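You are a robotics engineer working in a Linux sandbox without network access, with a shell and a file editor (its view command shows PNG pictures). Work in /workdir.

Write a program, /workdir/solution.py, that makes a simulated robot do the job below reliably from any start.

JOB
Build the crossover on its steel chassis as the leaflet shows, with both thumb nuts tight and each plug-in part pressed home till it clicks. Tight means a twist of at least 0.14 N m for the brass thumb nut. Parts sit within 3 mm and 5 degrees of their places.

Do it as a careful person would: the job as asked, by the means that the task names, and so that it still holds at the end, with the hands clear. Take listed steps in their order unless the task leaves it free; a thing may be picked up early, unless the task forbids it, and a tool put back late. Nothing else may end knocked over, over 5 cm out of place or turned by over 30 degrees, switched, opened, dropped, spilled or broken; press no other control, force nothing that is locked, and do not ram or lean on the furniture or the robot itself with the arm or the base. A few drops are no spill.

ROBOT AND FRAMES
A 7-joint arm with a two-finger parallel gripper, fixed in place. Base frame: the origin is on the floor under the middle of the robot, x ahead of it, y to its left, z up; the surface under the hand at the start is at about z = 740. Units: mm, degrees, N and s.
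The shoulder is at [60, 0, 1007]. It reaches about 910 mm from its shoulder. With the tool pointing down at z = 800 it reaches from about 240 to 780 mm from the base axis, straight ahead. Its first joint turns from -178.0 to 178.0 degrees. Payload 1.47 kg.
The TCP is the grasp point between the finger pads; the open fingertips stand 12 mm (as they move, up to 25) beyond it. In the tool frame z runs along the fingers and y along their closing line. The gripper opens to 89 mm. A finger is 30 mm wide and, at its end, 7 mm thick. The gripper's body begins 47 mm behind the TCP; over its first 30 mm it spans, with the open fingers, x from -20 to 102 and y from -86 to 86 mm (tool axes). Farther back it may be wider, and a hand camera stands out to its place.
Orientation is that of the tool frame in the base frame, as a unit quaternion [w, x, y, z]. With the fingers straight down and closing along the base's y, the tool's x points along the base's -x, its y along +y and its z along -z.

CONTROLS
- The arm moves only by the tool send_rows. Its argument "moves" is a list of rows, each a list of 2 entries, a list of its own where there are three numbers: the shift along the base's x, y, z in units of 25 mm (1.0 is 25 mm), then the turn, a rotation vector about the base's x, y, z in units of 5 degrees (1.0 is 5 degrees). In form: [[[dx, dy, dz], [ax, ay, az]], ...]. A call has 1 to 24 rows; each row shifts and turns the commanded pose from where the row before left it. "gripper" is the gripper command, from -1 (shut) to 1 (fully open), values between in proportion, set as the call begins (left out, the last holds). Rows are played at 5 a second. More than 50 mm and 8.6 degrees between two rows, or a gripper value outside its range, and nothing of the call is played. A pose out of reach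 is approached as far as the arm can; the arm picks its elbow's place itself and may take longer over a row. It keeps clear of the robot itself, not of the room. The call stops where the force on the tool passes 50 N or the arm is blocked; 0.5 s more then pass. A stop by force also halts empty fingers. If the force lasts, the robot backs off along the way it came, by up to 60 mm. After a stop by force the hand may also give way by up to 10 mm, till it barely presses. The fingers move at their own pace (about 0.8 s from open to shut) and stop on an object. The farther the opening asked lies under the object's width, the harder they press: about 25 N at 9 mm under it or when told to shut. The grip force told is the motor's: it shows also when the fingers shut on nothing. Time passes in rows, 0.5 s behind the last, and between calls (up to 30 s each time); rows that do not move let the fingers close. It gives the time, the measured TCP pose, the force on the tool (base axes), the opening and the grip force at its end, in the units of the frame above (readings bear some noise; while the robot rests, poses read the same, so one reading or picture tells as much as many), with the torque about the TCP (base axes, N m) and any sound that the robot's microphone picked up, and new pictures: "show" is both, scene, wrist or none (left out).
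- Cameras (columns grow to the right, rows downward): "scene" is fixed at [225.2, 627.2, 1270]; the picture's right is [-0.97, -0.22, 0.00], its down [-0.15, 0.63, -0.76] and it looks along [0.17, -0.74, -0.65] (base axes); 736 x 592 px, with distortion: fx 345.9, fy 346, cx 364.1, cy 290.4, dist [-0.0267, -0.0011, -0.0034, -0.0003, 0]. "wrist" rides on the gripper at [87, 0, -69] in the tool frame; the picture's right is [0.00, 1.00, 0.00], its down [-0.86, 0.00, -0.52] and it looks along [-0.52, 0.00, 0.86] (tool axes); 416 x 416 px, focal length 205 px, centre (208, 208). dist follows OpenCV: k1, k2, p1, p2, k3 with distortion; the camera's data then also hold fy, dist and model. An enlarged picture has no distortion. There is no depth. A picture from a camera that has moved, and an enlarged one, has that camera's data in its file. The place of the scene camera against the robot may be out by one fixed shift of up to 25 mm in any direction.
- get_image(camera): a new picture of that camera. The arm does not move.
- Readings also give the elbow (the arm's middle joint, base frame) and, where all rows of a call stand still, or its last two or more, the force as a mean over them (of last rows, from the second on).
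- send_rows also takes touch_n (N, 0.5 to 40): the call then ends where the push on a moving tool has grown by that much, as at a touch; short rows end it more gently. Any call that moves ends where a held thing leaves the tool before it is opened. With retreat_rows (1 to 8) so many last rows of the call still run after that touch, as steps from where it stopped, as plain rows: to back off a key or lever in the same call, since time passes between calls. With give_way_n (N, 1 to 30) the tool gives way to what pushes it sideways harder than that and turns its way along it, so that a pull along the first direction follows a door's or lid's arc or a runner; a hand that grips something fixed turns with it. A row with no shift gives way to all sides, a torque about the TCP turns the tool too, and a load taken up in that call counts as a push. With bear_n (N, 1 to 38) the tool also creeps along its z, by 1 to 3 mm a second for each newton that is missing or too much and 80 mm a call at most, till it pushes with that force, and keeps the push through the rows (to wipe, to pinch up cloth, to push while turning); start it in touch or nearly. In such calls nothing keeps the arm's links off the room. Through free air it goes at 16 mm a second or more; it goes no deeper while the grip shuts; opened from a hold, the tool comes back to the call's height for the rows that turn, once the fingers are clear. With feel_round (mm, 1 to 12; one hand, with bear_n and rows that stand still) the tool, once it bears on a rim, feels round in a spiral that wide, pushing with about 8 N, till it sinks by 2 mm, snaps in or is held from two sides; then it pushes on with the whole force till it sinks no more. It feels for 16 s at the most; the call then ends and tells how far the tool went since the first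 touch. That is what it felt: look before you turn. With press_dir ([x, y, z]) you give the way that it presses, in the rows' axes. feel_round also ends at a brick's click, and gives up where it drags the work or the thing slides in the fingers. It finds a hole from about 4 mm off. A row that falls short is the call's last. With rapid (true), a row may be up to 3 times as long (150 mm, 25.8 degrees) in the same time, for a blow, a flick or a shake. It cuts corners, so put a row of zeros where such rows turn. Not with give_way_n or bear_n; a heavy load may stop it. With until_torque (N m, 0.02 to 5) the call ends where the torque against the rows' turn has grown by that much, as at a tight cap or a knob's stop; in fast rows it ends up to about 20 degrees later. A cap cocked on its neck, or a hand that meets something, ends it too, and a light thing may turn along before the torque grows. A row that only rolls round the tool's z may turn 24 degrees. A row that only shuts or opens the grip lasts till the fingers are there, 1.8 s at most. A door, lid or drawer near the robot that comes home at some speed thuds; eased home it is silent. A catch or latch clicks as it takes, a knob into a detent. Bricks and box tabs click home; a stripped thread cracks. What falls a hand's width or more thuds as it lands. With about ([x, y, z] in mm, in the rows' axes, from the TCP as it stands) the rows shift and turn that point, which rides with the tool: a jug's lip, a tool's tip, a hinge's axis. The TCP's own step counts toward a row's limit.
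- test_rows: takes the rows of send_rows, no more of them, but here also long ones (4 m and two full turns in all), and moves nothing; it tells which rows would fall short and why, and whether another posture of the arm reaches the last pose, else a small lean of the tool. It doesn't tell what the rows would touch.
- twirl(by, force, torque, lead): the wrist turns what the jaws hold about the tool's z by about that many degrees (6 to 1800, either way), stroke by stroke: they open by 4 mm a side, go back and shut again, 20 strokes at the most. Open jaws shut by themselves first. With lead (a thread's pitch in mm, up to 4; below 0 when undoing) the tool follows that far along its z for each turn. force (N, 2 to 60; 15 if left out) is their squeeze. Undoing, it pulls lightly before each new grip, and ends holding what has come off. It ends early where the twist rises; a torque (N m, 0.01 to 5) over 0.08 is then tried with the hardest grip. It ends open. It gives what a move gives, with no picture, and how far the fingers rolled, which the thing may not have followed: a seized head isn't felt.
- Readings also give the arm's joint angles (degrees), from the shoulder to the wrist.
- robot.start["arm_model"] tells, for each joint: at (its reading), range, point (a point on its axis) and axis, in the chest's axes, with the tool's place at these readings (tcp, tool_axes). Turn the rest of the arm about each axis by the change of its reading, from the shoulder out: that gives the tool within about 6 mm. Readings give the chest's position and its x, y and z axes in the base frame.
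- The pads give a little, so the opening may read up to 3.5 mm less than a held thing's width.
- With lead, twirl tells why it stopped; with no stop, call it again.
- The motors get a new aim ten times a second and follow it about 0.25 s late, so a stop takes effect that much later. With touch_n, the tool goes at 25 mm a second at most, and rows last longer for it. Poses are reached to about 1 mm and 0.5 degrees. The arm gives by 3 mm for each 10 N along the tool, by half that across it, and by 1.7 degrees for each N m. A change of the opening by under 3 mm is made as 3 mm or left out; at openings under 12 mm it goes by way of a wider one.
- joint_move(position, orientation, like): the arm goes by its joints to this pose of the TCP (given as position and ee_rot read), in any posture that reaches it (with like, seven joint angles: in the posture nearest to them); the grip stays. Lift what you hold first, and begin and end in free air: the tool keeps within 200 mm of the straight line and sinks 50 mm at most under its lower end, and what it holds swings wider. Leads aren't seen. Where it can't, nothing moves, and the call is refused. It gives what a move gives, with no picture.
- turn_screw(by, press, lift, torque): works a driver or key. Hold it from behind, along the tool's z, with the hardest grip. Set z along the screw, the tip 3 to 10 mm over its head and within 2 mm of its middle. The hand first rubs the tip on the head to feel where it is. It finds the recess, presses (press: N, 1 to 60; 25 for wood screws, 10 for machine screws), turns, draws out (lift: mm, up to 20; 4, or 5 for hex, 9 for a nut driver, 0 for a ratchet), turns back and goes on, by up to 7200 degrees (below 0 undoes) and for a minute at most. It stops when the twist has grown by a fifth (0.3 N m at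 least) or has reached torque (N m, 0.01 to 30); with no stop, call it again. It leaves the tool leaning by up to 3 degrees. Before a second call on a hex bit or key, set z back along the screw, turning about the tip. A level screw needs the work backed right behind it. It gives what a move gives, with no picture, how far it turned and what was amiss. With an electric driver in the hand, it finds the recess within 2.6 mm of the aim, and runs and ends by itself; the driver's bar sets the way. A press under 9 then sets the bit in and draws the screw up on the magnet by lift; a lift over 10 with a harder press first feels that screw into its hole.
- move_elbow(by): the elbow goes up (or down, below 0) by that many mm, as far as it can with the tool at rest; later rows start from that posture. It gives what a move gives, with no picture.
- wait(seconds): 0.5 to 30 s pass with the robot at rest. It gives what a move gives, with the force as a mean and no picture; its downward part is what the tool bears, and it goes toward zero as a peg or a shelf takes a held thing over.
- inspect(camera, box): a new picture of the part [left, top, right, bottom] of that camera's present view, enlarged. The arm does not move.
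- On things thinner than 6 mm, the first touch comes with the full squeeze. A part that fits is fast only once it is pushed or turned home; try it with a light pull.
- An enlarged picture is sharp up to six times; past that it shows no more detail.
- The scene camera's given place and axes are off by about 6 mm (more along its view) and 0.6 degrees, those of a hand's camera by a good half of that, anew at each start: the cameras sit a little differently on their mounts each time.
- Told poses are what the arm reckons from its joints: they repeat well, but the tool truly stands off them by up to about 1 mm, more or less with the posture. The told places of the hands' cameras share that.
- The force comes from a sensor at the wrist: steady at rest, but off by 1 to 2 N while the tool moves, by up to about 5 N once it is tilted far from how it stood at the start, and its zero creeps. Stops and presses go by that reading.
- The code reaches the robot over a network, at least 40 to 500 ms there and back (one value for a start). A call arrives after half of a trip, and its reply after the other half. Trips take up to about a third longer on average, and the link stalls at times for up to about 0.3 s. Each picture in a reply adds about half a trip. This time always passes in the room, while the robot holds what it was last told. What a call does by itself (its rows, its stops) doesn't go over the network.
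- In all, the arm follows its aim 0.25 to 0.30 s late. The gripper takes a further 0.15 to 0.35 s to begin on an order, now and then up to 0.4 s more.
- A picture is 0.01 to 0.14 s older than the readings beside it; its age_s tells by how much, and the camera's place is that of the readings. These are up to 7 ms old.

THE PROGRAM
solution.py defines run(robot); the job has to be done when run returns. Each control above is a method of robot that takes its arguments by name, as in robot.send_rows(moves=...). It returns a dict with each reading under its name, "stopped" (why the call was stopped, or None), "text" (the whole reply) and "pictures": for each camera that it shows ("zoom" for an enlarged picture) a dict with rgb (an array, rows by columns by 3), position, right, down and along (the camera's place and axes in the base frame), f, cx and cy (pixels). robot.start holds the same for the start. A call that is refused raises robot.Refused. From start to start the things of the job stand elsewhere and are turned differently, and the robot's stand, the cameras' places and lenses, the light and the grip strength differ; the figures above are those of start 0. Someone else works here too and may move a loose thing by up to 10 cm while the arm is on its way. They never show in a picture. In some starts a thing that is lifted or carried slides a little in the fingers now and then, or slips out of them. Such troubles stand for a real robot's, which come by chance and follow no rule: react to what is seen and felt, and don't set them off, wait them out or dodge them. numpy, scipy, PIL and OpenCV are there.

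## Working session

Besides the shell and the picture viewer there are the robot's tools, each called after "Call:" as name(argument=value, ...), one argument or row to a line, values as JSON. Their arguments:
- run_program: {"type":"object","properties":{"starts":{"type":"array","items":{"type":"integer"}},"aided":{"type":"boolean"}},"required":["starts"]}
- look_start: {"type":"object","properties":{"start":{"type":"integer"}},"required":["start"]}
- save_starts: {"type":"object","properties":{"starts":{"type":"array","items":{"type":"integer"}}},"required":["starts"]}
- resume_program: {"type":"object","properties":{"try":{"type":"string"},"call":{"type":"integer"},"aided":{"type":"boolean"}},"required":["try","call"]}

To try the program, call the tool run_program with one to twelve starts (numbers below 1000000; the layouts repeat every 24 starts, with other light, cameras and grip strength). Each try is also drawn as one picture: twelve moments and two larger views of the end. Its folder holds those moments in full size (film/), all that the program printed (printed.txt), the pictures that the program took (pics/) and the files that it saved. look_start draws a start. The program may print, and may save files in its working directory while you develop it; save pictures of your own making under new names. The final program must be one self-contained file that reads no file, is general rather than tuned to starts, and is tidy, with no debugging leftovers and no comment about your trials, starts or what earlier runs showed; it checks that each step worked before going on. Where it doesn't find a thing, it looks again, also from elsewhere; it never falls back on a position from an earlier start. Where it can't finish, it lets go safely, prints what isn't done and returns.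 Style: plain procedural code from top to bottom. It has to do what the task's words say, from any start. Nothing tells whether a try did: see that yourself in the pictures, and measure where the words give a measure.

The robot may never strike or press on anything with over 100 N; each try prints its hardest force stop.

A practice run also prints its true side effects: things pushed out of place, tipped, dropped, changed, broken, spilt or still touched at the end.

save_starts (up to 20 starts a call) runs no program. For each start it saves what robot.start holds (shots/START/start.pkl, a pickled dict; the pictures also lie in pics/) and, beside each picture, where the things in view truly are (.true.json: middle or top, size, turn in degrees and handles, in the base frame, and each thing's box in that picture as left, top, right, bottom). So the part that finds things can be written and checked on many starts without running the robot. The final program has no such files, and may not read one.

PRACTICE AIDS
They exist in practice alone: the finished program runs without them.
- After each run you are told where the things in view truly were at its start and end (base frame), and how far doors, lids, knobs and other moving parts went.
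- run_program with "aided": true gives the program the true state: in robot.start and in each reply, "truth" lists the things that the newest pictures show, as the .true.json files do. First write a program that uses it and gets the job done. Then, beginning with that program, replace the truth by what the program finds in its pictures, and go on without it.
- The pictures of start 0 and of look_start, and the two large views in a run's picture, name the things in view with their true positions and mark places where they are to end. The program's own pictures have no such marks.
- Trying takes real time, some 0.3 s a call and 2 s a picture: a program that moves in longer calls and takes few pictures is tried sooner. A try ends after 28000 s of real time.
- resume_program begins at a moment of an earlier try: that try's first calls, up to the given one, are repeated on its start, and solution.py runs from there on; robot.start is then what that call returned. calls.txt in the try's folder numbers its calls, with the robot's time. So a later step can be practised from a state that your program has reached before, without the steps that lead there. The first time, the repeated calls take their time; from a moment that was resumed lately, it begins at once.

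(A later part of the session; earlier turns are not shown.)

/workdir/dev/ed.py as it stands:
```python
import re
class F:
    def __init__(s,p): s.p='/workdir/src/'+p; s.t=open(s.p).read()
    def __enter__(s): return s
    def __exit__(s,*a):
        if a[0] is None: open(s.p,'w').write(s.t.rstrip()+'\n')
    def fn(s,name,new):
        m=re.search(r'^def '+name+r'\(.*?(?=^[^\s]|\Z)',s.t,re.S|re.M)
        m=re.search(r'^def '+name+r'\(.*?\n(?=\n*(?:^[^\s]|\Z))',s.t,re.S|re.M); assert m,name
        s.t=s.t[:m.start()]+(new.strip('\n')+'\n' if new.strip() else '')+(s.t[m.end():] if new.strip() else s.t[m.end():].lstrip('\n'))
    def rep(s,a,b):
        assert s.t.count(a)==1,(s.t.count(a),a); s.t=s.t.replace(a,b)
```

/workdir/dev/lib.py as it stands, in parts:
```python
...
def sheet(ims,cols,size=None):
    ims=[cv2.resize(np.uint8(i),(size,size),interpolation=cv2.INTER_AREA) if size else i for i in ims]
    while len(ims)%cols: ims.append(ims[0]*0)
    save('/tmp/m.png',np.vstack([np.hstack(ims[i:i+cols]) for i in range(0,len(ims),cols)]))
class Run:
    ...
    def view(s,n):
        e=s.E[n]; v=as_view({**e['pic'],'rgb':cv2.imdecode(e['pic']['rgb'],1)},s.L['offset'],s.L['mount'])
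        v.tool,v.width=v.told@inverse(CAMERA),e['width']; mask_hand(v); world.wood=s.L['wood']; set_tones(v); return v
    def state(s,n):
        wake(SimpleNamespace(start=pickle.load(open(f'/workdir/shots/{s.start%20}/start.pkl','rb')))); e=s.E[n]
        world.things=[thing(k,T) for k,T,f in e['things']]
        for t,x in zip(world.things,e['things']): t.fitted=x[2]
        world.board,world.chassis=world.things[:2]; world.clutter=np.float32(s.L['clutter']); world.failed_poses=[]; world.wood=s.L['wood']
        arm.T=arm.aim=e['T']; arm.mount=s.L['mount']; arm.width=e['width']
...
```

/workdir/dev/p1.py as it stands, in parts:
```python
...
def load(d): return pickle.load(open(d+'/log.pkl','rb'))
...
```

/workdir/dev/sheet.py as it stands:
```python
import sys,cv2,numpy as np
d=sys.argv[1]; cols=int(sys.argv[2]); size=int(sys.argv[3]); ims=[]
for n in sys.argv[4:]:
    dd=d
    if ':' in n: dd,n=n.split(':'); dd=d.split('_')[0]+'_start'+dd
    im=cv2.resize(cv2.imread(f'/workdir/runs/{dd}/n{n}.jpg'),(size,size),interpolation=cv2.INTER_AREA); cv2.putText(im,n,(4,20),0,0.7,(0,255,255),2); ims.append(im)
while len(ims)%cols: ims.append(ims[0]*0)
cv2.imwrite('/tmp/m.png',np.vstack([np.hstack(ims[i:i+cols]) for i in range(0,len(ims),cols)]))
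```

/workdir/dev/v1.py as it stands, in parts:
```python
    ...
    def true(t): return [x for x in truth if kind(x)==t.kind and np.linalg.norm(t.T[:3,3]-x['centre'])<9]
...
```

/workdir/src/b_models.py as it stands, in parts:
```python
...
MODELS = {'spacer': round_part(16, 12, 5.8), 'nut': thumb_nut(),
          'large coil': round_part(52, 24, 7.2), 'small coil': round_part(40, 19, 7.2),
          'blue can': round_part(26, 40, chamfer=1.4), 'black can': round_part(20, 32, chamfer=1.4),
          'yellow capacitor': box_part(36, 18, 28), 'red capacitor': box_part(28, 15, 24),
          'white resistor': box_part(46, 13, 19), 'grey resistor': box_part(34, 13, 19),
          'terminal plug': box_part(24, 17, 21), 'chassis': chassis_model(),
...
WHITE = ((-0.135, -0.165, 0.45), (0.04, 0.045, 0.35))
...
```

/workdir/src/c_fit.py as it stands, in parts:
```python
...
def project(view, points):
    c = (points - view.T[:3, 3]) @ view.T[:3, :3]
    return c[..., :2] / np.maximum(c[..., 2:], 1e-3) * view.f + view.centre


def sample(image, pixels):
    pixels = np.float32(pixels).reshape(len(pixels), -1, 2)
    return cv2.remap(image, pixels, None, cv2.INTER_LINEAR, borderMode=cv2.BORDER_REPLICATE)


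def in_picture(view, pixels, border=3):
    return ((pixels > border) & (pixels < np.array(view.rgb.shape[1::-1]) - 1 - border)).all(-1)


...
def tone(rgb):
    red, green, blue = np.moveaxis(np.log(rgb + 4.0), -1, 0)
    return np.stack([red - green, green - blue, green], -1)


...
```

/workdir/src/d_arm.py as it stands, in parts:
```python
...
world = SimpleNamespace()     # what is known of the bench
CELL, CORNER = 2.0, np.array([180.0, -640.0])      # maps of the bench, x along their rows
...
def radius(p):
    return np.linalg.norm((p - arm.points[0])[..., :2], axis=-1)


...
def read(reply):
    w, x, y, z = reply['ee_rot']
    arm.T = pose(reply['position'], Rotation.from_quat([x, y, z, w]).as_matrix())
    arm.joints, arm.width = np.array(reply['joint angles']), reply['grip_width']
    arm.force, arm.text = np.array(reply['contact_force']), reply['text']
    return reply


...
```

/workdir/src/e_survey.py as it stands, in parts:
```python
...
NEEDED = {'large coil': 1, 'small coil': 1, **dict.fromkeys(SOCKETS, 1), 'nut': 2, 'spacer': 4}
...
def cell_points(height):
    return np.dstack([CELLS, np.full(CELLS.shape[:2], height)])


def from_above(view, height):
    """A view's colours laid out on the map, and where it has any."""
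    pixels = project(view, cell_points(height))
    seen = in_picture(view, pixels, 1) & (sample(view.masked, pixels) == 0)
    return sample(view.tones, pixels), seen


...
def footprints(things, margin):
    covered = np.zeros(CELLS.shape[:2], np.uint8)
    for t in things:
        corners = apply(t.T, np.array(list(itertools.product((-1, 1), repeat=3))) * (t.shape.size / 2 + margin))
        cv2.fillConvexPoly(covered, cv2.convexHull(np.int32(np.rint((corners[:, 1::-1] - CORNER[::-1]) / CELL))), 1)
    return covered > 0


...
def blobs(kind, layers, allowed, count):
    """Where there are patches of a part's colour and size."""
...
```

```bash
cd /workdir; for s in 27 28; do echo == $s; grep '^\*' runs/016_start$s/trace.txt | cut -c1-230 | head -70; done
```

```text
== 27
* 10 calib 0.79 [7.2 0.12 -7.3]
* 36 examine white resistor 0.13 [541.7 151.5 761.3] [0.02 -0.05 1.00] 0.24 pic[1, 2]
* 40 examine black can 0.37 [563.2 -9.6 757.7] [-0.74 -0.67 -0.03] 0.44 pic[3, 4]
* 44 examine spacer 0.22 [522.9 -73.3 748.0] [-0.99 0.15 -0.04] 0.25 pic[5, 6]
* 48 examine blue can 0.44 [696.0 78.3 758.1] [0.39 -0.89 0.24] 0.49 pic[7, 8]
* 52 examine white resistor 0.22 [544.5 195.4 762.0] [0.21 0.02 0.98] 0.25 pic[9, 10]
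* 56 examine spacer 0.17 [539.6 -76.2 757.6] [0.03 0.94 0.33] 0.20 pic[11, 12]
* 60 examine nut 0.47 [554.2 -178.3 753.5] [0.01 -0.01 1.00] 0.60 pic[13, 14]
* 60 found ((board 0.37) (chassis 0.44) (parts mat 0.45) (board rest 0.12) (spacer 0.66) (large coil 0.64) (spacer 0.60) (yellow capacitor 0.56) (red capacitor 0.54) (grey resistor 0.53) (nut 0.49) (terminal plug 0.47) (small coil
* 64 sight chassis 0.63 2 [614.4 236.5 750.5] [0.25 -0.41 -0.08] 90.1 [0.00 -0.00 1.00] pic[15, 16]
* 69 drag [-38.6 -16.5 0.00] 17.6 [6.6 6.4 -0.30] [-35.9 -10.8 -0.57]
* 76 sight chassis 0.59 8 [588.6 222.3 750.6] [3.0 6.5 -0.01] 82.1 [0.00 -0.00 1.00] pic[17, 18]
* 80 examine spacer 0.55 [495.0 467.9 746.0] [0.01 -0.01 1.00] 0.64 pic[19, 20]
* 80 plan spacer [0.00 -0.00 1.00] 2.06 True 0 5.3 0.00
* 84 hover spacer 0.82 [0.13 0.16 -0.00] pic[21]
* 86 grip spacer -0.30 [-0.42 -0.21 0.01]
* 93 hold spacer 0.86 [0.07 0.01 0.16] [0.00 -0.21 0.00] pic[22]
* 94 plate chassis 0.60 [0.04 -0.61 -0.24] pic[23, 24]
* 99 down 0.27 [0.22 0.13] [-0.20 0.30 0.20]
* 103 home spacer 0.81 [-0.01 0.02 -0.26] 0.02 pic[25]
* 107 examine spacer 0.73 [398.2 556.7 745.5] [-0.00 0.00 1.00] 0.84 pic[26, 27]
* 107 plan spacer [-0.00 0.00 1.00] 2.06 True 0 4.8 0.00
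* 111 hover spacer 0.87 [0.01 0.34 -0.00] pic[28]
* 113 grip spacer -0.60 [-0.26 0.05 -0.09]
* 120 hold spacer 0.71 [0.06 0.01 0.12] [0.00 -0.10 0.00] pic[29]
* 121 plate chassis 0.60 [0.18 0.55 -0.03] pic[30, 31]
* 123 down 0.40 [-0.00 0.13] [0.10 0.00 0.60]
* 127 home spacer 0.77 [-0.27 0.13 0.45] 0.04 pic[32]
* 131 sight board 0.66 2 [639.8 516.6 764.1] [0.31 0.04 0.58] 67.5 [0.00 -0.00 1.00] pic[33, 34]
* 135 hover board 0.56 [0.06 -0.47 -0.04] pic[35]
* 137 grip board 0.00 [-0.00 -0.10 -0.42]
* 142 put board [396.1 404.1 745.1] 0.98
* 153 examine white resistor 0.15 [654.0 339.7 775.4] [-0.98 0.21 0.08] 0.20 pic[36, 37]
* 157 examine white resistor 0.18 [555.1 337.1 775.0] [1.00 -0.02 0.03] 0.22 pic[38, 39]
* 161 examine white resistor 0.33 [538.1 335.9 774.9] [0.14 0.99 -0.01] 0.37 pic[40, 41]
* 165 examine spacer 0.70 [603.8 418.2 754.0] [0.01 -0.00 1.00] 0.82 pic[42, 43]
* 165 plan spacer [0.00 -0.00 1.00] 14.0 False 0.00 -0.50 0.00
* 169 hover spacer 0.90 [0.44 0.11 -0.00] pic[44]
* 171 grip spacer -0.30 [-0.05 0.64 0.51]
* 176 put spacer [408.2 188.0 746.2] 0.16
* 183 examine spacer 0.42 [407.4 187.8 745.6] [0.01 -0.01 1.00] 0.48 pic[45, 46]
* 183 plan spacer [0.00 -0.00 1.00] 14.1 False 0.00 6.2 0.00
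* 187 hover spacer 0.89 [0.27 -0.14 0.00] pic[47]
* 189 grip spacer -1.30 [-0.47 -0.74 0.01]
* 194 put spacer [408.6 188.2 745.8] -0.23
* 201 examine spacer 0.63 [408.4 188.3 745.8] [0.00 -0.01 1.00] 0.72 pic[48, 49]
* 201 plan spacer [0.00 -0.00 1.00] 14.0 False 0.00 -2.67 0.00
* 205 hover spacer 0.88 [-0.18 0.06 0.00] pic[50]
* 207 grip spacer -0.60 [-0.29 -0.16 -0.19]
* 212 put spacer [408.1 188.1 746.2] 0.17
* 219 examine spacer 0.65 [408.0 188.6 745.1] [-0.00 0.00 1.00] 0.75 pic[51, 52]
* 219 plan spacer [-0.00 0.00 1.00] 14.0 False 0.00 -4.2 0.00
* 223 hover spacer 0.89 [0.23 -0.17 0.00] pic[53]
* 225 grip spacer -0.30 [-0.66 -0.20 -0.39]
* 230 put spacer [407.9 188.0 746.1] 0.06
* 237 examine spacer 0.64 [408.0 188.2 746.1] [0.00 -0.00 1.00] 0.74 pic[54, 55]
* 237 plan spacer [-0.00 0.00 1.00] 14.1 False 0.00 4.4 0.00
* 241 hover spacer 0.91 [0.17 -0.27 0.00] pic[56]
* 243 grip spacer -0.60 [0.74 0.77 0.51]
* 248 put spacer [408.0 188.1 746.0] -0.02
* 250 SETBACK the spacer cannot be set upright
* 255 examine spacer 0.69 [565.8 442.0 753.5] [0.00 -0.00 1.00] 0.79 pic[57, 58]
* 255 plan spacer [0.00 -0.00 1.00] 14.4 False 0.00 31.0 0.00
* 259 hover spacer 0.91 [0.32 0.26 0.00] pic[59]
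* 261 grip spacer 0.00 [-0.32 0.42 -0.19]
* 266 put spacer [432.4 20.0 746.1] 0.09
* 273 examine spacer 0.48 [432.0 19.7 746.0] [-0.01 0.01 1.00] 0.61 pic[60, 61]
* 273 plan spacer [-0.00 0.00 1.00] 14.0 False -0.00 -2.43 0.00
* 277 hover spacer 0.91 [0.16 -0.12 0.00] pic[62]
* 279 grip spacer 0.00 [0.36 -0.12 0.41]
== 28
* 10 calib 0.95 [-5.5 -0.26 5.7]
* 36 examine small coil 0.61 [796.3 -98.8 754.5] [0.28 0.00 0.96] 0.71 pic[1, 2]
* 40 examine terminal plug 0.43 [548.0 -117.7 755.9] [0.78 -0.62 0.03] 0.49 pic[3, 4]
* 44 examine white resistor 0.31 [692.1 285.4 774.7] [-0.15 0.97 0.21] 0.40 pic[5, 6]
* 48 examine black can 0.36 [558.9 -197.5 757.1] [0.79 -0.61 -0.06] 0.41 pic[7, 8]
* 52 examine blue can 0.00 [794.9 -153.4 759.4] [0.03 -0.96 0.27] 0.17 pic[9, 10]
* 56 examine spacer 0.14 [575.0 -67.8 754.9] [0.73 -0.66 -0.18] 0.20 pic[11, 12]
* 60 examine spacer 0.18 [554.7 -42.4 755.1] [-0.67 -0.72 0.15] 0.28 pic[13, 14]
* 60 found ((board 0.24) (chassis 0.40) (parts mat 0.43) (board rest 0.09) (large coil 0.63) (nut 0.62) (yellow capacitor 0.58) (nut 0.58) (red capacitor 0.58) (spacer 0.55) (spacer 0.51) (grey resistor 0.51) (spacer 0.46) (small 
* 64 sight chassis 0.49 2 [636.9 166.3 750.5] [1.58 -1.65 0.14] 98.4 [-0.00 0.00 1.00] pic[15, 16]
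* 68 examine spacer 0.53 [530.8 386.7 745.7] [-0.01 0.01 1.00] 0.64 pic[17, 18]
* 68 plan spacer [-0.00 0.00 1.00] 2.41 True 0 -40.1 0.00
* 72 hover spacer 0.90 [-1.00 0.65 0.00] pic[19]
* 74 grip spacer 0.00 [0.35 0.25 0.61]
* 81 hold spacer 0.88 [0.19 -0.00 0.17] [0.00 -0.46 0.00] pic[20]
* 82 plate chassis 0.55 [0.09 0.40 0.22] pic[21, 22]
* 84 down 0.76 [-0.32 0.83] [0.60 0.10 0.40]
* 88 home spacer 0.84 [-0.03 -0.04 0.77] 0.04 pic[23]
* 92 examine spacer 0.53 [514.1 453.4 745.3] [-0.01 0.01 1.00] 0.72 pic[24, 25]
* 92 plan spacer [-0.00 0.00 1.00] 16.6 False 0.00 23.5 0.00
* 96 hover spacer 0.82 [-0.96 0.27 0.00] pic[26]
* 98 grip spacer -1.20 [-0.50 0.21 -0.29]
* 103 put spacer [432.4 307.6 746.6] 0.60
* 110 examine spacer 0.62 [432.3 307.6 746.8] [0.01 0.01 1.00] 0.76 pic[27, 28]
* 110 plan spacer [-0.00 -0.00 1.00] 14.1 False -0.00 4.3 0.00
* 114 hover spacer 0.92 [0.10 -0.07 0.00] pic[29]
* 116 grip spacer -1.20 [-0.46 -0.09 0.21]
* 121 put spacer [432.4 308.6 746.1] 0.09
* 128 examine spacer 0.64 [431.6 308.3 746.1] [0.00 -0.00 1.00] 0.78 pic[30, 31]
* 128 plan spacer [0.00 -0.00 1.00] 14.0 False 0.00 2.28 0.00
* 132 hover spacer 0.91 [0.31 -0.27 0.00] pic[32]
* 134 grip spacer -1.20 [0.07 -0.11 0.31]
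* 139 put spacer [431.6 308.3 746.3] 0.30
* 146 examine spacer 0.38 [431.6 308.8 746.3] [-0.01 -0.00 1.00] 0.57 pic[33, 34]
* 146 plan spacer [0.00 0.00 1.00] 14.0 False 0.00 -0.74 0.00
* 150 hover spacer 0.92 [0.01 0.02 0.00] pic[35]
* 152 grip spacer -0.90 [0.32 -0.59 -0.39]
* 157 put spacer [432.2 308.2 746.5] 0.50
* 164 examine spacer 0.47 [431.5 307.7 746.2] [0.00 0.00 1.00] 0.70 pic[36, 37]
* 164 plan spacer [0.00 0.00 1.00] 14.1 False 0.00 6.9 0.00
* 168 hover spacer 0.91 [0.16 0.13 0.00] pic[38]
* 170 grip spacer -0.90 [0.06 0.62 0.51]
* 175 put spacer [432.1 307.8 746.0] -0.03
* 177 SETBACK the spacer cannot be set upright
* 182 examine spacer 0.61 [563.4 430.8 753.5] [0.02 0.01 1.00] 0.70 pic[39, 40]
* 182 plan spacer [0.00 0.00 1.00] 14.8 False 0.00 30.1 0.00
* 186 hover spacer 0.86 [0.73 0.20 0.00] pic[41]
* 188 grip spacer 0.00 [-0.31 0.12 -0.09]
* 193 put spacer [408.7 416.2 746.3] 0.20
* 200 examine spacer 0.48 [408.4 415.6 746.1] [0.01 0.00 1.00] 0.74 pic[42, 43]
* 200 plan spacer [0.00 0.00 1.00] 14.0 False 0.00 -2.38 0.00
* 204 hover spacer 0.89 [0.01 0.18 0.00] pic[44]
* 206 grip spacer -0.30 [0.04 0.55 0.71]
* 211 put spacer [408.6 416.3 746.0] -0.01
* 218 examine spacer 0.54 [407.5 415.8 745.6] [0.01 0.01 1.00] 0.84 pic[45, 46]
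* 218 plan spacer [0.00 0.00 1.00] 14.0 False 0.00 3.5 0.00
* 222 hover spacer 0.90 [0.33 0.08 0.00] pic[47]
* 224 grip spacer -1.20 [0.11 0.50 0.81]
* 229 put spacer [408.6 416.1 746.8] 0.78
* 236 examine spacer 0.50 [408.6 416.0 746.4] [0.01 0.01 1.00] 0.76 pic[48, 49]
* 236 plan spacer [0.00 0.00 1.00] 14.1 False 0.00 -6.0 0.00
* 240 hover spacer 0.91 [0.11 0.05 0.00] pic[50]
* 242 grip spacer -1.20 [-0.18 0.67 -0.19]
* 247 put spacer [407.6 416.5 745.8] -0.23
* 254 examine spacer 0.59 [407.6 416.5 746.8] [-0.00 -0.00 1.00] 0.81 pic[51, 52]
* 254 plan spacer [-0.00 -0.00 1.00] 14.0 False -0.00 0.67 0.00
* 258 hover spacer 0.90 [0.18 -0.10 0.00] pic[53]
* 260 grip spacer -1.20 [0.46 -0.27 0.21]
* 265 put spacer [408.1 416.4 746.3] 0.27
* 267 SETBACK the spacer cannot be set upright
```

```bash
cd /workdir; python3 dev/sheet.py 016_start27 4 400 1 2 9 10 40 41 28:5 28:6; for s in 27 28 36; do grep '^\* [0-9]* found' runs/016_start$s/trace.txt; ls runs/016_start$s | grep -v '^n[0-9]'; done; grep '^\*' runs/016_start36/trace.txt | cut -c1-200 | head -90
```

```text
* 60 found ((board 0.37) (chassis 0.44) (parts mat 0.45) (board rest 0.12) (spacer 0.66) (large coil 0.64) (spacer 0.60) (yellow capacitor 0.56) (red capacitor 0.54) (grey resistor 0.53) (nut 0.49) (terminal plug 0.47) (small coil 0.46) (black can 0.37) (blue can 0.44) (nut 0.47)) {'white resistor': 1, 'spacer': 2}
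calls.txt
film
film.png
log.pkl
pics
printed.txt
solution.py
trace.txt
* 60 found ((board 0.24) (chassis 0.40) (parts mat 0.43) (board rest 0.09) (large coil 0.63) (nut 0.62) (yellow capacitor 0.58) (nut 0.58) (red capacitor 0.58) (spacer 0.55) (spacer 0.51) (grey resistor 0.51) (spacer 0.46) (small coil 0.61) (terminal plug 0.43) (white resistor 0.31) (black can 0.36)) {'blue can': 1, 'spacer': 1}
calls.txt
film
film.png
log.pkl
pics
printed.txt
solution.py
trace.txt
* 76 found ((board 0.20) (chassis 0.33) (parts mat 0.42) (board rest 0.16) (nut 0.62) (blue can 0.51) (yellow capacitor 0.50) (grey resistor 0.44) (nut 0.56) (red capacitor 0.43) (terminal plug 0.40) (black can 0.37) (white resistor 0.62) (spacer 0.65) (spacer 0.45)) {'large coil': 1, 'small coil': 1, 'spacer': 2}
calls.txt
film
film.png
log.pkl
pics
printed.txt
solution.py
trace.txt
* 10 calib 0.85 [5.3 -0.72 -9.0]
* 36 examine grey resistor 0.46 [549.8 -139.3 754.5] [1.00 -0.05 -0.02] 0.52 pic[1, 2]
* 40 examine nut 0.56 [637.4 -328.7 755.0] [-0.01 -0.00 1.00] 0.64 pic[3, 4]
* 44 examine red capacitor 0.58 [624.1 -259.9 756.2] [0.87 0.50 -0.01] 0.63 pic[5, 6]
* 48 examine terminal plug 0.40 [608.5 -215.3 758.2] [0.55 0.82 0.13] 0.46 pic[7, 8]
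* 52 examine black can 0.37 [675.8 -169.7 758.9] [0.05 1.00 0.02] 0.43 pic[9, 10]
* 56 examine white resistor 0.62 [589.8 -140.8 758.0] [0.03 0.00 1.00] 0.67 pic[11, 12]
* 60 examine spacer 0.65 [523.4 396.9 747.5] [-0.00 -0.00 1.00] 0.77 pic[13, 14]
* 64 examine spacer 0.45 [438.7 414.9 747.4] [-0.01 0.00 1.00] 0.52 pic[15, 16]
* 68 examine small coil 0.07 [569.3 169.9 749.6] [0.02 0.06 1.00] 0.10 pic[17, 18]
* 72 examine small coil 0.07 [571.3 108.5 772.9] [-0.93 -0.02 0.36] 0.10 pic[19, 20]
* 76 examine small coil 0.10 [674.1 189.2 771.1] [-0.08 1.00 -0.02] 0.12 pic[21, 22]
* 76 found ((board 0.20) (chassis 0.33) (parts mat 0.42) (board rest 0.16) (nut 0.62) (blue can 0.51) (yellow capacitor 0.50) (grey resistor 0.44) (nut 0.56) (red capacitor 0.43) (terminal plug 0.40) 
* 80 sight chassis 0.53 2 [641.7 71.2 751.0] [0.92 1.18 -0.13] -84.4 [-0.00 -0.00 1.00] pic[23, 24]
* 84 examine spacer 0.39 [523.1 397.1 747.0] [0.07 0.02 1.00] 0.45 pic[25, 26]
* 84 plan spacer [0.07 0.02 1.00] 5.7 True 0 -54.1 4.0
* 88 hover spacer 0.71 [-0.85 -0.25 -0.00] pic[27]
* 90 grip spacer 0.00 [-1.18 0.19 0.48]
* 97 hold spacer 0.66 [0.18 -0.02 0.12] [0.00 1.43 -0.00] pic[28]
* 98 plate chassis 0.71 [-0.29 0.51 -0.00] pic[29, 30]
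* 100 down 0.90 [0.47 0.56] [0.10 0.10 -0.10]
* 104 home spacer 0.73 [0.25 0.29 -0.29] 0.07 pic[31]
* 108 examine spacer 0.21 [437.7 415.2 747.3] [0.01 0.01 1.00] 0.46 pic[32, 33]
* 108 plan spacer [0.00 0.00 1.00] 2.04 True 0 -3.0 0.00
* 112 hover spacer 0.88 [0.15 -0.28 0.00] pic[34]
* 114 grip spacer -0.70 [0.31 0.83 0.91]
* 116 SETBACK a move was cut short: stopped in row 3: the held thing left the tool; the commanded pose is now the measured one
* 127 sight board 0.72 2 [651.8 373.0 765.0] [0.36 1.34 1.42] -14.4 [-0.00 0.00 1.00] pic[35, 36]
* 131 hover board 0.65 [0.33 -0.13 -0.03] pic[37]
* 133 grip board 0.00 [-0.28 -0.16 0.00]
* 138 put board [396.7 345.3 758.4] 14.1
* 149 examine small coil 0.08 [608.9 192.4 771.4] [-0.03 1.00 -0.03] 0.12 pic[38, 39]
* 153 examine small coil 0.08 [692.4 183.5 749.4] [-0.04 -0.06 1.00] 0.12 pic[40, 41]
* 157 examine large coil 0.06 [687.7 193.2 777.2] [-0.71 0.71 0.00] 0.09 pic[42, 43]
* 161 examine spacer 0.64 [546.9 293.3 754.7] [0.01 0.00 1.00] 0.85 pic[44, 45]
* 161 plan spacer [0.00 0.00 1.00] 2.33 True 0 32.4 0.00
* 165 hover spacer 0.89 [0.11 -0.95 0.00] pic[46]
* 167 grip spacer -1.20 [0.63 0.19 0.91]
* 174 hold spacer 0.62 [0.37 -0.06 0.05] [-0.00 0.27 0.00] pic[47]
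* 175 plate chassis 0.62 [-1.12 -0.81 -0.07] pic[48, 49]
* 177 down 18.8 [0.03 -0.01] [-0.30 0.00 0.00]
* 178 felt -0.30 [-1.67 -0.41] [-1.40 -0.40 0.80]
* 179 down -0.30 [-1.57 -0.21] [-1.20 -0.30 2.20]
* 183 home spacer 0.81 [-0.26 0.12 0.75] 0.05 pic[50]
* 211 examine large coil 0.04 [574.8 88.1 779.4] [-0.86 0.35 0.37] 0.06 pic[51, 52]
* 215 examine small coil 0.06 [572.6 113.3 773.1] [-0.93 0.06 0.37] 0.08 pic[53, 54]
* 219 examine small coil 0.06 [567.0 71.9 773.0] [0.94 0.05 0.34] 0.11 pic[55, 56]
* 219 SETBACK no spacer is to be seen
* 247 examine large coil 0.08 [577.5 148.9 779.8] [-0.89 -0.02 0.46] 0.10 pic[57, 58]
* 251 examine small coil 0.08 [569.7 160.5 773.2] [-0.88 -0.03 0.47] 0.11 pic[59, 60]
* 255 examine small coil 0.07 [643.1 -52.6 771.2] [0.27 -0.96 -0.02] 0.11 pic[61, 62]
* 259 examine small coil 0.05 [622.4 -52.9 770.9] [-0.27 0.96 -0.05] 0.09 pic[63, 64]
* 259 SETBACK no spacer is to be seen
* 287 examine large coil 0.33 [755.5 -126.4 760.1] [0.01 0.01 1.00] 0.39 pic[65, 66]
* 287 SETBACK no spacer is to be seen
* 291 sight board 0.75 2 [397.7 344.6 751.6] [0.91 -0.77 7.6] -90.0 [-0.04 -0.05 1.00] pic[67, 68]
* 295 hover board 0.64 [-0.88 0.04 0.02] pic[69]
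* 297 grip board 0.00 [-0.24 -0.79 -0.65]
* 302 put board [420.3 21.2 744.9] 0.47
* 313 examine spacer 0.30 [438.2 415.2 746.5] [0.01 0.02 1.00] 0.68 pic[70, 71]
* 317 examine spacer 0.31 [438.7 415.2 746.2] [0.00 -0.01 1.00] 0.41 pic[72, 73]
* 317 plan spacer [0.00 -0.00 1.00] 2.01 True 0 -0.09 0.00
* 321 hover spacer 0.89 [-0.41 -0.30 0.00] pic[74]
* 323 grip spacer -1.20 [0.28 -0.04 0.11]
* 330 hold spacer 0.80 [0.36 -0.05 0.09] [-0.00 -0.05 -0.00] pic[75]
* 331 plate chassis 0.60 [-0.85 -1.14 -0.12] pic[76, 77]
* 333 down 0.36 [0.39 -0.11] [0.20 -0.20 0.60]
* 337 home spacer 0.83 [0.25 0.28 0.43] 0.05 pic[78]
* 361 SETBACK no spacer is to be seen
* 389 examine spacer 0.13 [875.6 228.3 749.7] [-0.43 0.83 0.34] 0.18 pic[79, 80]
* 389 SETBACK no spacer is to be seen
* 417 examine spacer 0.14 [865.5 227.0 748.0] [0.28 -0.96 -0.09] 0.20 pic[81, 82]
* 417 SETBACK no spacer is to be seen
* 421 sight board 0.59 2 [420.9 21.2 745.2] [0.64 0.01 1.24] -90.0 [-0.01 0.00 1.00] pic[83, 84]
* 425 hover board 0.54 [-0.20 0.08 -0.03] pic[85]
* 427 grip board 0.00 [0.35 -0.44 -0.16]
* 432 put board [420.1 319.6 746.3] 2.16
* 443 examine spacer 0.05 [563.9 92.7 759.2] [-1.00 -0.09 0.02] 0.13 pic[86, 87]
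* 447 examine spacer 0.06 [562.3 96.9 759.0] [-0.99 0.10 -0.12] 0.15 pic[88, 89]
* 471 SETBACK no spacer is to be seen
* 499 examine spacer 0.13 [857.8 212.6 748.0] [-0.57 -0.82 0.01] 0.16 pic[90, 91]
* 499 SETBACK no spacer is to be seen
* 523 SETBACK no spacer is to be seen
* 527 sight board 0.68 2 [420.4 319.2 744.7] [0.37 -0.33 0.72] -90.2 [-0.01 -0.00 1.00] pic[92, 93]
* 531 hover board 0.57 [-0.29 0.06 -0.01] pic[94]
* 533 grip board 0.00 [0.53 -0.80 0.55]
* 538 put board [420.3 20.3 745.3] 1.29
* 569 SETBACK no spacer is to be seen
* 597 examine spacer 0.14 [856.8 214.9 747.9] [0.50 0.87 0.03] 0.18 pic[95, 96]
* 597 SETBACK no spacer is to be seen
```

View /tmp/m.png

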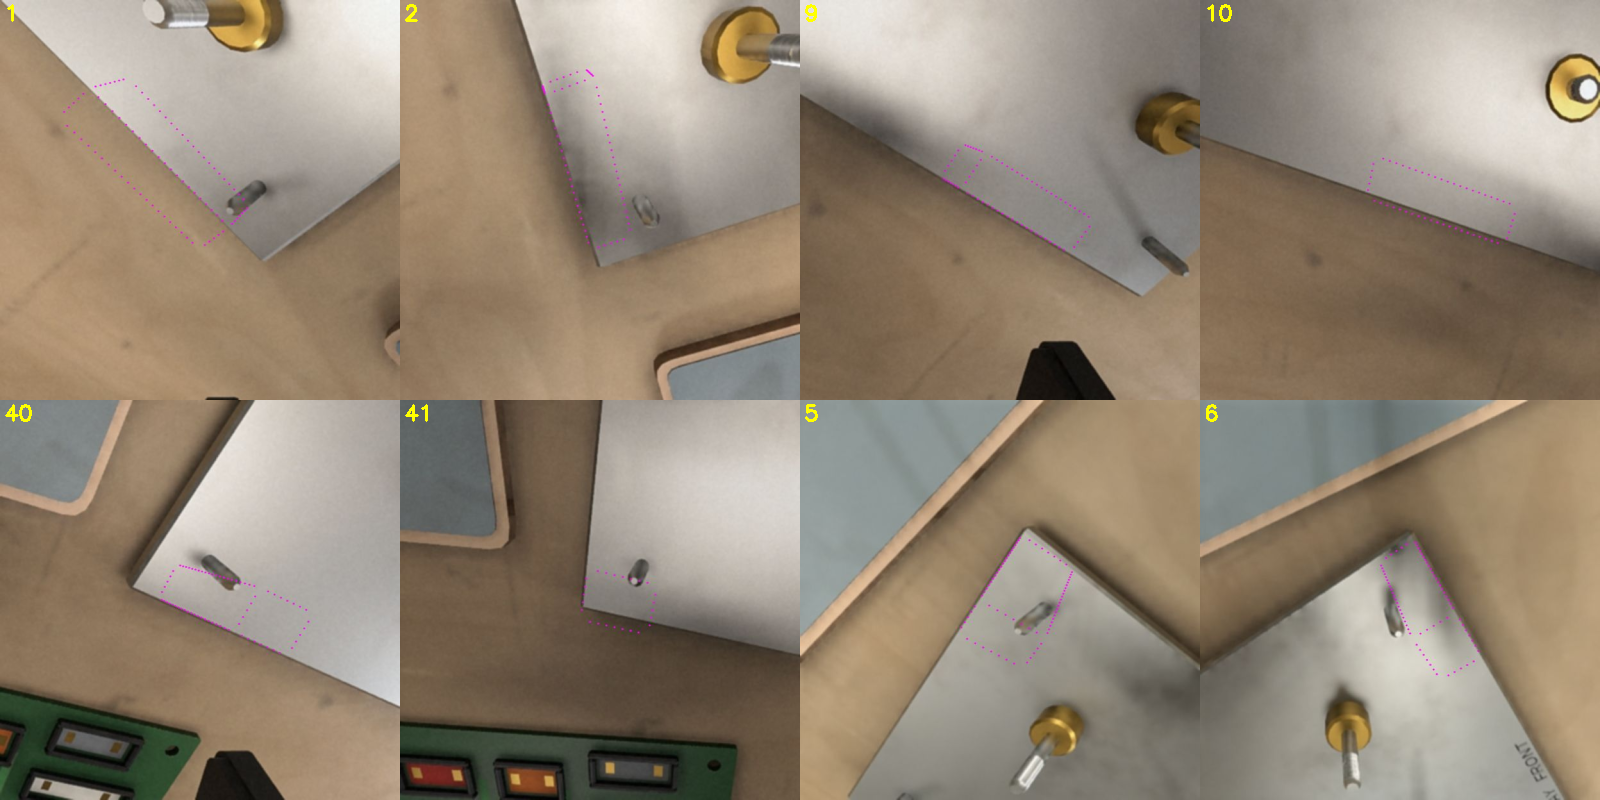

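```bash
cd /workdir; cat dev/x1.py | head -30; ls shots/3 shots/3/pics; python3 - <<'E'
import json
for s in (3,4,12):
    import glob
    seen={}
    for f in glob.glob(f'shots/{s}/pics/*.true.json'):
        d=json.load(open(f))
        d=d if isinstance(d,list) else d.get('things',d)
        for t in d: seen[t['name'] if 'name' in t else str(t)[:30]]=t
    print(s,[(k,[round(x) for x in (v.get('middle') or v.get('top'))]) for k,v in seen.items()])
E
```

```text
exec(open('/workdir/dev/lib.py').read())
import re,os
rows=[]
for name in sys.argv[2:]:
    R=Run(name)
    for l in open(f'/workdir/runs/{name}/trace.txt'):
        m=re.match(r'\* (\d+) examine (.+?) ([\d.]+) \[(.+?)\]',l)
        if not m or not re.match(sys.argv[1],m[2]): continue
        n=int(m[1]); ns=[k for k in R.E if k<=n][-2:]; R.state(n if n in R.E else ns[-1]); views=[R.view(k) for k in ns]
        kind=m[2]; p=np.array(m[4].split(),float)
        near=min(R.thing(ns[-1],kind),key=lambda T:np.linalg.norm(T[:3,3]-p))[:3,3]
        t=recognise(kind,views,near,13.5,1.0); c=colour_match(kind,t.T,views)
        sup=fit(t.shape,t.T,views,(0.5,),(3,3,1,20,20,20))[1]
        pts=apply(t.T,[np.array(q)*t.shape.size*0.26 for q in itertools.product((-1,0,1),repeat=3)])
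        tn=[np.median(sample(v.tones,project(v,pts))[:,0],0) for v in views]
        print(name[2:],n,kind[:9],'was',m[3],'now %.2f sup %.2f col %.2f'%(t.score,sup,c),t.T[:3,3].round(),*[x.round(2) for x in tn])
shots/3:
pics
start.pkl

shots/3/pics:
000_scene.json
000_scene.png
000_scene.true.json
000_wrist.json
000_wrist.png
000_wrist.true.jsonTraceback (most recent call last):
  File "<stdin>", line 9, in <module>
TypeError: 'NoneType' object is not iterable
```

```bash
cd /workdir; head -c 900 shots/3/pics/000_scene.true.json; echo; python3 - <<'E'
exec(open('/workdir/dev/lib.py').read())
ims=[]
for name in ('016_start27','016_start28','016_start36'):
    R=Run(name); ns=sorted(R.E)[6:17]
    print(name,ns)
    ims+=[R.view(n).rgb for n in ns[:5]]
sheet(ims,5,400)
E
```

```text
{"time_s": 0.0, "things": [{"name": "crossover chassis", "centre": [615.0, 236.0, 770.0], "size": [250.0, 160.0, 59.0], "yaw": 90.0, "tilt": 0, "foot_top_z": [740.0, 799.0], "box": [170, 337, 272, 488]}, {"name": "nylon spacer", "centre": [496.0, 468.0, 746.0], "size": [16.0, 16.0, 12.0], "yaw": 179.0, "tilt": 0, "foot_top_z": [740.0, 752.0], "box": [303, 495, 314, 506]}, {"name": "nylon spacer", "centre": [399.0, 557.0, 746.0], "size": [16.0, 16.0, 12.0], "yaw": -55.0, "tilt": 0, "foot_top_z": [740.0, 752.0], "box": [375, 524, 385, 537]}, {"name": "circuit board", "centre": [641.0, 516.0, 772.0], "size": [230.0, 140.0, 24.0], "yaw": 67.0, "tilt": 0, "foot_top_z": [760.0, 784.0], "box": [174, 490, 284, 614]}, {"name": "large copper coil", "centre": [763.0, 8.0, 760.0], "size": [52.0, 52.0, 24.0], "yaw": 175.0, "tilt": 0, "foot_top_z": [748.0, 772.0], "box": [118, 320, 148, 346]}, {"name"
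016_start27 [12, 14, 16, 18, 20, 22, 24, 26, 28, 30, 32]
016_start28 [12, 14, 16, 18, 20, 22, 24, 26, 28, 30, 32]
016_start36 [12, 14, 16, 18, 20, 22, 24, 26, 28, 30, 32]
```

View /tmp/m.png

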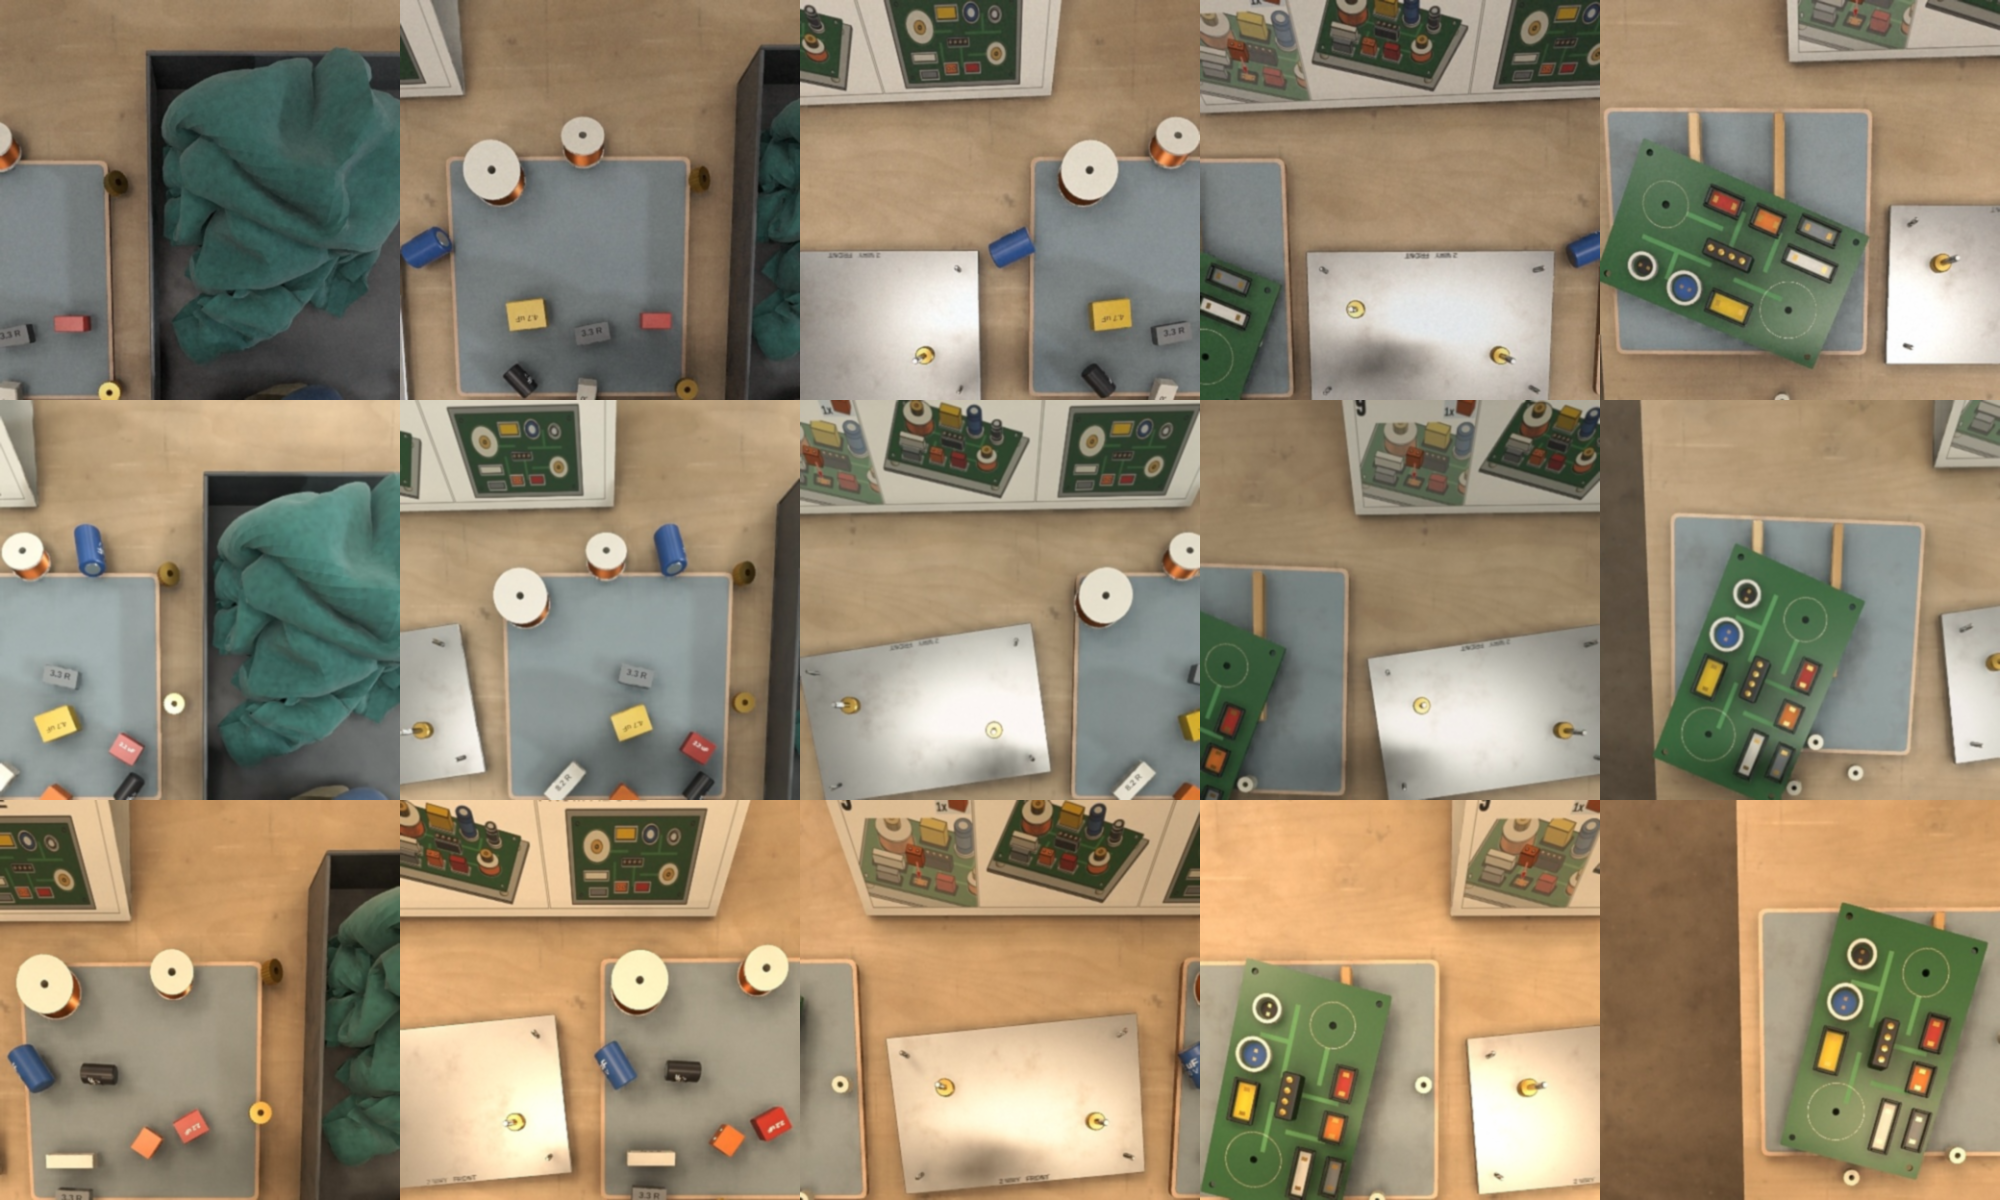

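```bash
cd /workdir; ls runs | tr '\n' ' '; cat > dev/truth.py <<'E'
import json
NAMES={}
def truth(start):
    seen=[]
    for f in glob.glob(f'/workdir/shots/{start%24}/pics/*.true.json'):
        for t in json.load(open(f))['things']:
            if not any(t['name']==s['name'] and np.linalg.norm(np.subtract(t.get('centre',(0,0,0)),s.get('centre',(0,0,0))))<3 for s in seen): seen.append(t)
    return seen
E
python3 - <<'E'
exec(open('/workdir/dev/lib.py').read()); exec(open('/workdir/dev/truth.py').read())
print([(t['name'],t.get('centre')) for t in truth(12)])
R=Run('016_start36'); print(R.L['wood'])
for t in truth(12):
    if 'coil' in t['name'] or 'spacer' in t['name']:
        p=np.array(t['centre'])+(t['size'][0]*0.3,0,t['size'][2]/2)
        for n in range(12,33,2):
            v=R.view(n); px=project(v,p)
            if in_picture(v,px): print(t['name'],n,sample(v.rgb,px[None])[0,0].round(),sample(v.tones,px[None])[0,0])
E
```

```text
002_start0 003_start0 004_start0 005_start8 006_start0 006_start12 006_start19 006_start4 006_start6 006_start8 007_start0 007_start19 007_start4 008_start12 009_start11 010_start1 010_start10 010_start11 010_start13 010_start18 010_start19 010_start2 010_start3 010_start5 010_start6 010_start7 010_start8 011_start13 011_start2 011_start5 011_start7 012_start0 012_start13 013_start10 013_start13 013_start18 013_start7 014_start12 014_start2 014_start4 015_start0 015_start1 015_start10 015_start11 015_start13 015_start18 015_start6 015_start7 016_start25 016_start26 016_start27 016_start28 016_start29 016_start32 016_start33 016_start36 016_start38 016_start39 016_start40 016_start41 [('crossover chassis', [641.0, 72.0, 770.0]), ('nylon spacer', [523.0, 397.0, 746.0]), ('nylon spacer', [438.0, 416.0, 746.0]), ('nylon spacer', [547.0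, 293.0, 754.0]), ('nylon spacer', [663.0, 246.0, 754.0]), ('circuit board', [652.0, 373.0, 772.0]), ('large copper coil', [756.0, -126.0, 760.0]), ('small copper coil', [768.0, -243.0, 757.0]), ('brass thumb nut', [774.0, -338.0, 750.0]), ('brass thumb nut', [638.0, -328.0, 754.0]), ('can capacitor', [680.0, -105.0, 761.0]), ('can capacitor', [676.0, -170.0, 758.0]), ('film capacitor', [524.0, -211.0, 753.0]), ('film capacitor', [624.0, -260.0, 755.0]), ('ceramic resistor', [590.0, -140.0, 757.0]), ('ceramic resistor', [550.0, -139.0, 754.0])]
[0.28 0.4 ]
nylon spacer 20 [237. 205. 160.] [-0.14 -0.15  0.28]
nylon spacer 22 [241. 211. 166.] [-0.14 -0.16  0.3 ]
nylon spacer 24 [226. 191. 144.] [-0.11 -0.12  0.22]
nylon spacer 22 [251. 240. 191.] [-0.23 -0.17  0.42]
nylon spacer 24 [249. 218. 166.] [-0.14 -0.13  0.35]
nylon spacer 18 [250. 237. 185.] [-0.22 -0.15  0.33]
nylon spacer 20 [250. 249. 200.] [-0.18 -0.18  0.47]
nylon spacer 24 [252. 243. 195.] [-0.24 -0.18  0.46]
nylon spacer 26 [253. 243. 192.] [-0.24 -0.16  0.44]
nylon spacer 16 [252. 228. 180.] [-0.18 -0.16  0.44]
nylon spacer 18 [254. 253. 207.] [-0.14 -0.18  0.39]
large copper coil 12 [254. 235. 188.] [-0.2  -0.18  0.5 ]
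large copper coil 14 [254. 243. 193.] [-0.23 -0.17  0.45]
small copper coil 12 [255. 230. 185.] [-0.17 -0.18  0.47]
small copper coil 14 [254. 238. 188.] [-0.21 -0.16  0.43]
```

```bash
cd /workdir; python3 - <<'E'
import sys; sys.path.insert(0,'/workdir/dev')
from ed import F
with F('e_survey.py') as f:
    f.fn('set_tones','''
def set_tones(view):
    """Takes the colour cast and the exposure out of a view, by the wood in it. A channel that
    is at its limit may truly be brighter: it is raised as far as makes the colour white."""
    red, green = world.wood + WHITE[0][:2]
    white = np.exp(np.float32([red + green, green, 0]))
    restored = ((view.rgb + 4) / white).max(-1, keepdims=True) * white - 4
    tones = tone(np.where(view.rgb > 244, restored, view.rgb)) - np.float32([*world.wood, 0])
    wood = np.abs(tones[..., :2]).max(-1) < 0.05
    tones[..., 2] -= np.percentile(tones[wood, 2] if wood.mean() > 0.08 else tones[..., 2], 88) - 0.1
    view.tones = tones
''')
E
cat >> dev/truth.py <<'E'
def kind_of(t):
    n,s=t['name'],t['size']
    if 'spacer' in n: return 'spacer'
    if 'nut' in n: return 'nut'
    if 'coil' in n: return n.split()[0]+' coil'
    if 'plug' in n: return 'terminal plug'
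    opts={'can capacitor':('blue can','black can'),'film capacitor':('yellow capacitor','red capacitor'),'ceramic resistor':('white resistor','grey resistor')}.get(n)
    if opts: return min(opts,key=lambda k:np.abs(np.sort(MODELS[k].size)-np.sort(s)).sum())
def parts(start): return [(kind_of(t),np.array(t['centre'])) for t in truth(start) if kind_of(t)]
def survey_of(name):
    R=Run(name); found=int([n for n in R.notes if n[2]=='found'][0][1])
    ns=[n for n in sorted(R.E) if not R.E[n]['things']][6:]; first=min(n for n in R.E if R.E[n]['things'])
    R.state(first); world.things=world.things[:4]; world.searches=0
    return R,[R.view(n) for n in ns[-11:]]
E
cat > dev/x3.py <<'E'
exec(open('/workdir/dev/lib.py').read()); exec(open('/workdir/dev/truth.py').read())
for name in sys.argv[1:]:
    try: R,views=survey_of(name)
    except Exception as e: print(name,'skip',repr(e)[:60]); continue
    layers=[from_above(v,world.table+15) for v in views]
    allowed=~footprints([world.board],-4)&(world.clutter<-8)&(radius(cell_points(0))<860)
    out=[]
    for kind,count in NEEDED.items():
        B=blobs(kind,layers,allowed,25)
        for k,p in parts(R.start):
            if k!=kind or footprints([world.board],3)[tuple(np.rint((p[:2]-CORNER)/CELL).astype(int))]: continue
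            hit=[(i,s) for i,(s,q) in enumerate(B) if np.linalg.norm(q-p[:2])<13]
            if not hit or hit[0][0]>=count+3 or hit[0][1]<0.2: out.append(f'{kind}{p[:2].astype(int)}:'+(f'#{hit[0][0]} {hit[0][1]:.2f}' if hit else 'NONE'))
    print(name,len(views),R.L['wood'],'; '.join(out),flush=True)
E
export OMP_NUM_THREADS=1 OPENBLAS_NUM_THREADS=1; time (ls runs | grep -E '^01[0-6]' | xargs -P2 -n 23 python3 dev/x3.py | sort)
```

```text
010_start1 skip TypeError('list indices must be integers or slices, not str'
010_start10 skip TypeError('list indices must be integers or slices, not str'
010_start11 skip TypeError('list indices must be integers or slices, not str'
010_start13 skip TypeError('list indices must be integers or slices, not str'
010_start18 skip TypeError('list indices must be integers or slices, not str'
010_start19 skip TypeError('list indices must be integers or slices, not str'
010_start2 skip TypeError('list indices must be integers or slices, not str'
010_start3 skip TypeError('list indices must be integers or slices, not str'
010_start5 skip TypeError('list indices must be integers or slices, not str'
010_start6 skip TypeError('list indices must be integers or slices, not str'
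010_start7 skip TypeError('list indices must be integers or slices, not str'
010_start8 skip TypeError('list indices must be integers or slices, not str'
011_start13 11 [0.15 0.23] 
011_start2 11 [0.2  0.24] large coil[ 754 -198]:#14 0.30
011_start5 11 [0.23 0.27] white resistor[ 529 -109]:#8 0.29
011_start7 11 [0.18 0.28] white resistor[ 546 -146]:#4 0.33
012_start0 skip IndexError('list index out of range')
012_start13 skip IndexError('list index out of range')
014_start2 11 [0.2  0.24] 
014_start4 11 [0.17 0.21] small coil[797 -98]:#9 0.29
015_start0 11 [0.2 0.3] 
015_start1 11 [0.1  0.23] Traceback (most recent call last):
  File "/workdir/dev/x3.py", line 10, in <module>
    for k,p in parts(R.start):
               ~~~~~^^^^^^^^^
  File "<string>", line 17, in parts
  File "<string>", line 10, in kind_of
KeyError: 'size'
Traceback (most recent call last):
  File "/workdir/dev/x3.py", line 10, in <module>
    for k,p in parts(R.start):
               ~~~~~^^^^^^^^^
  File "<string>", line 17, in parts
  File "<string>", line 10, in kind_of
KeyError: 'size'

real	0m10.512s
user	0m19.888s
sys	0m0.628s
```

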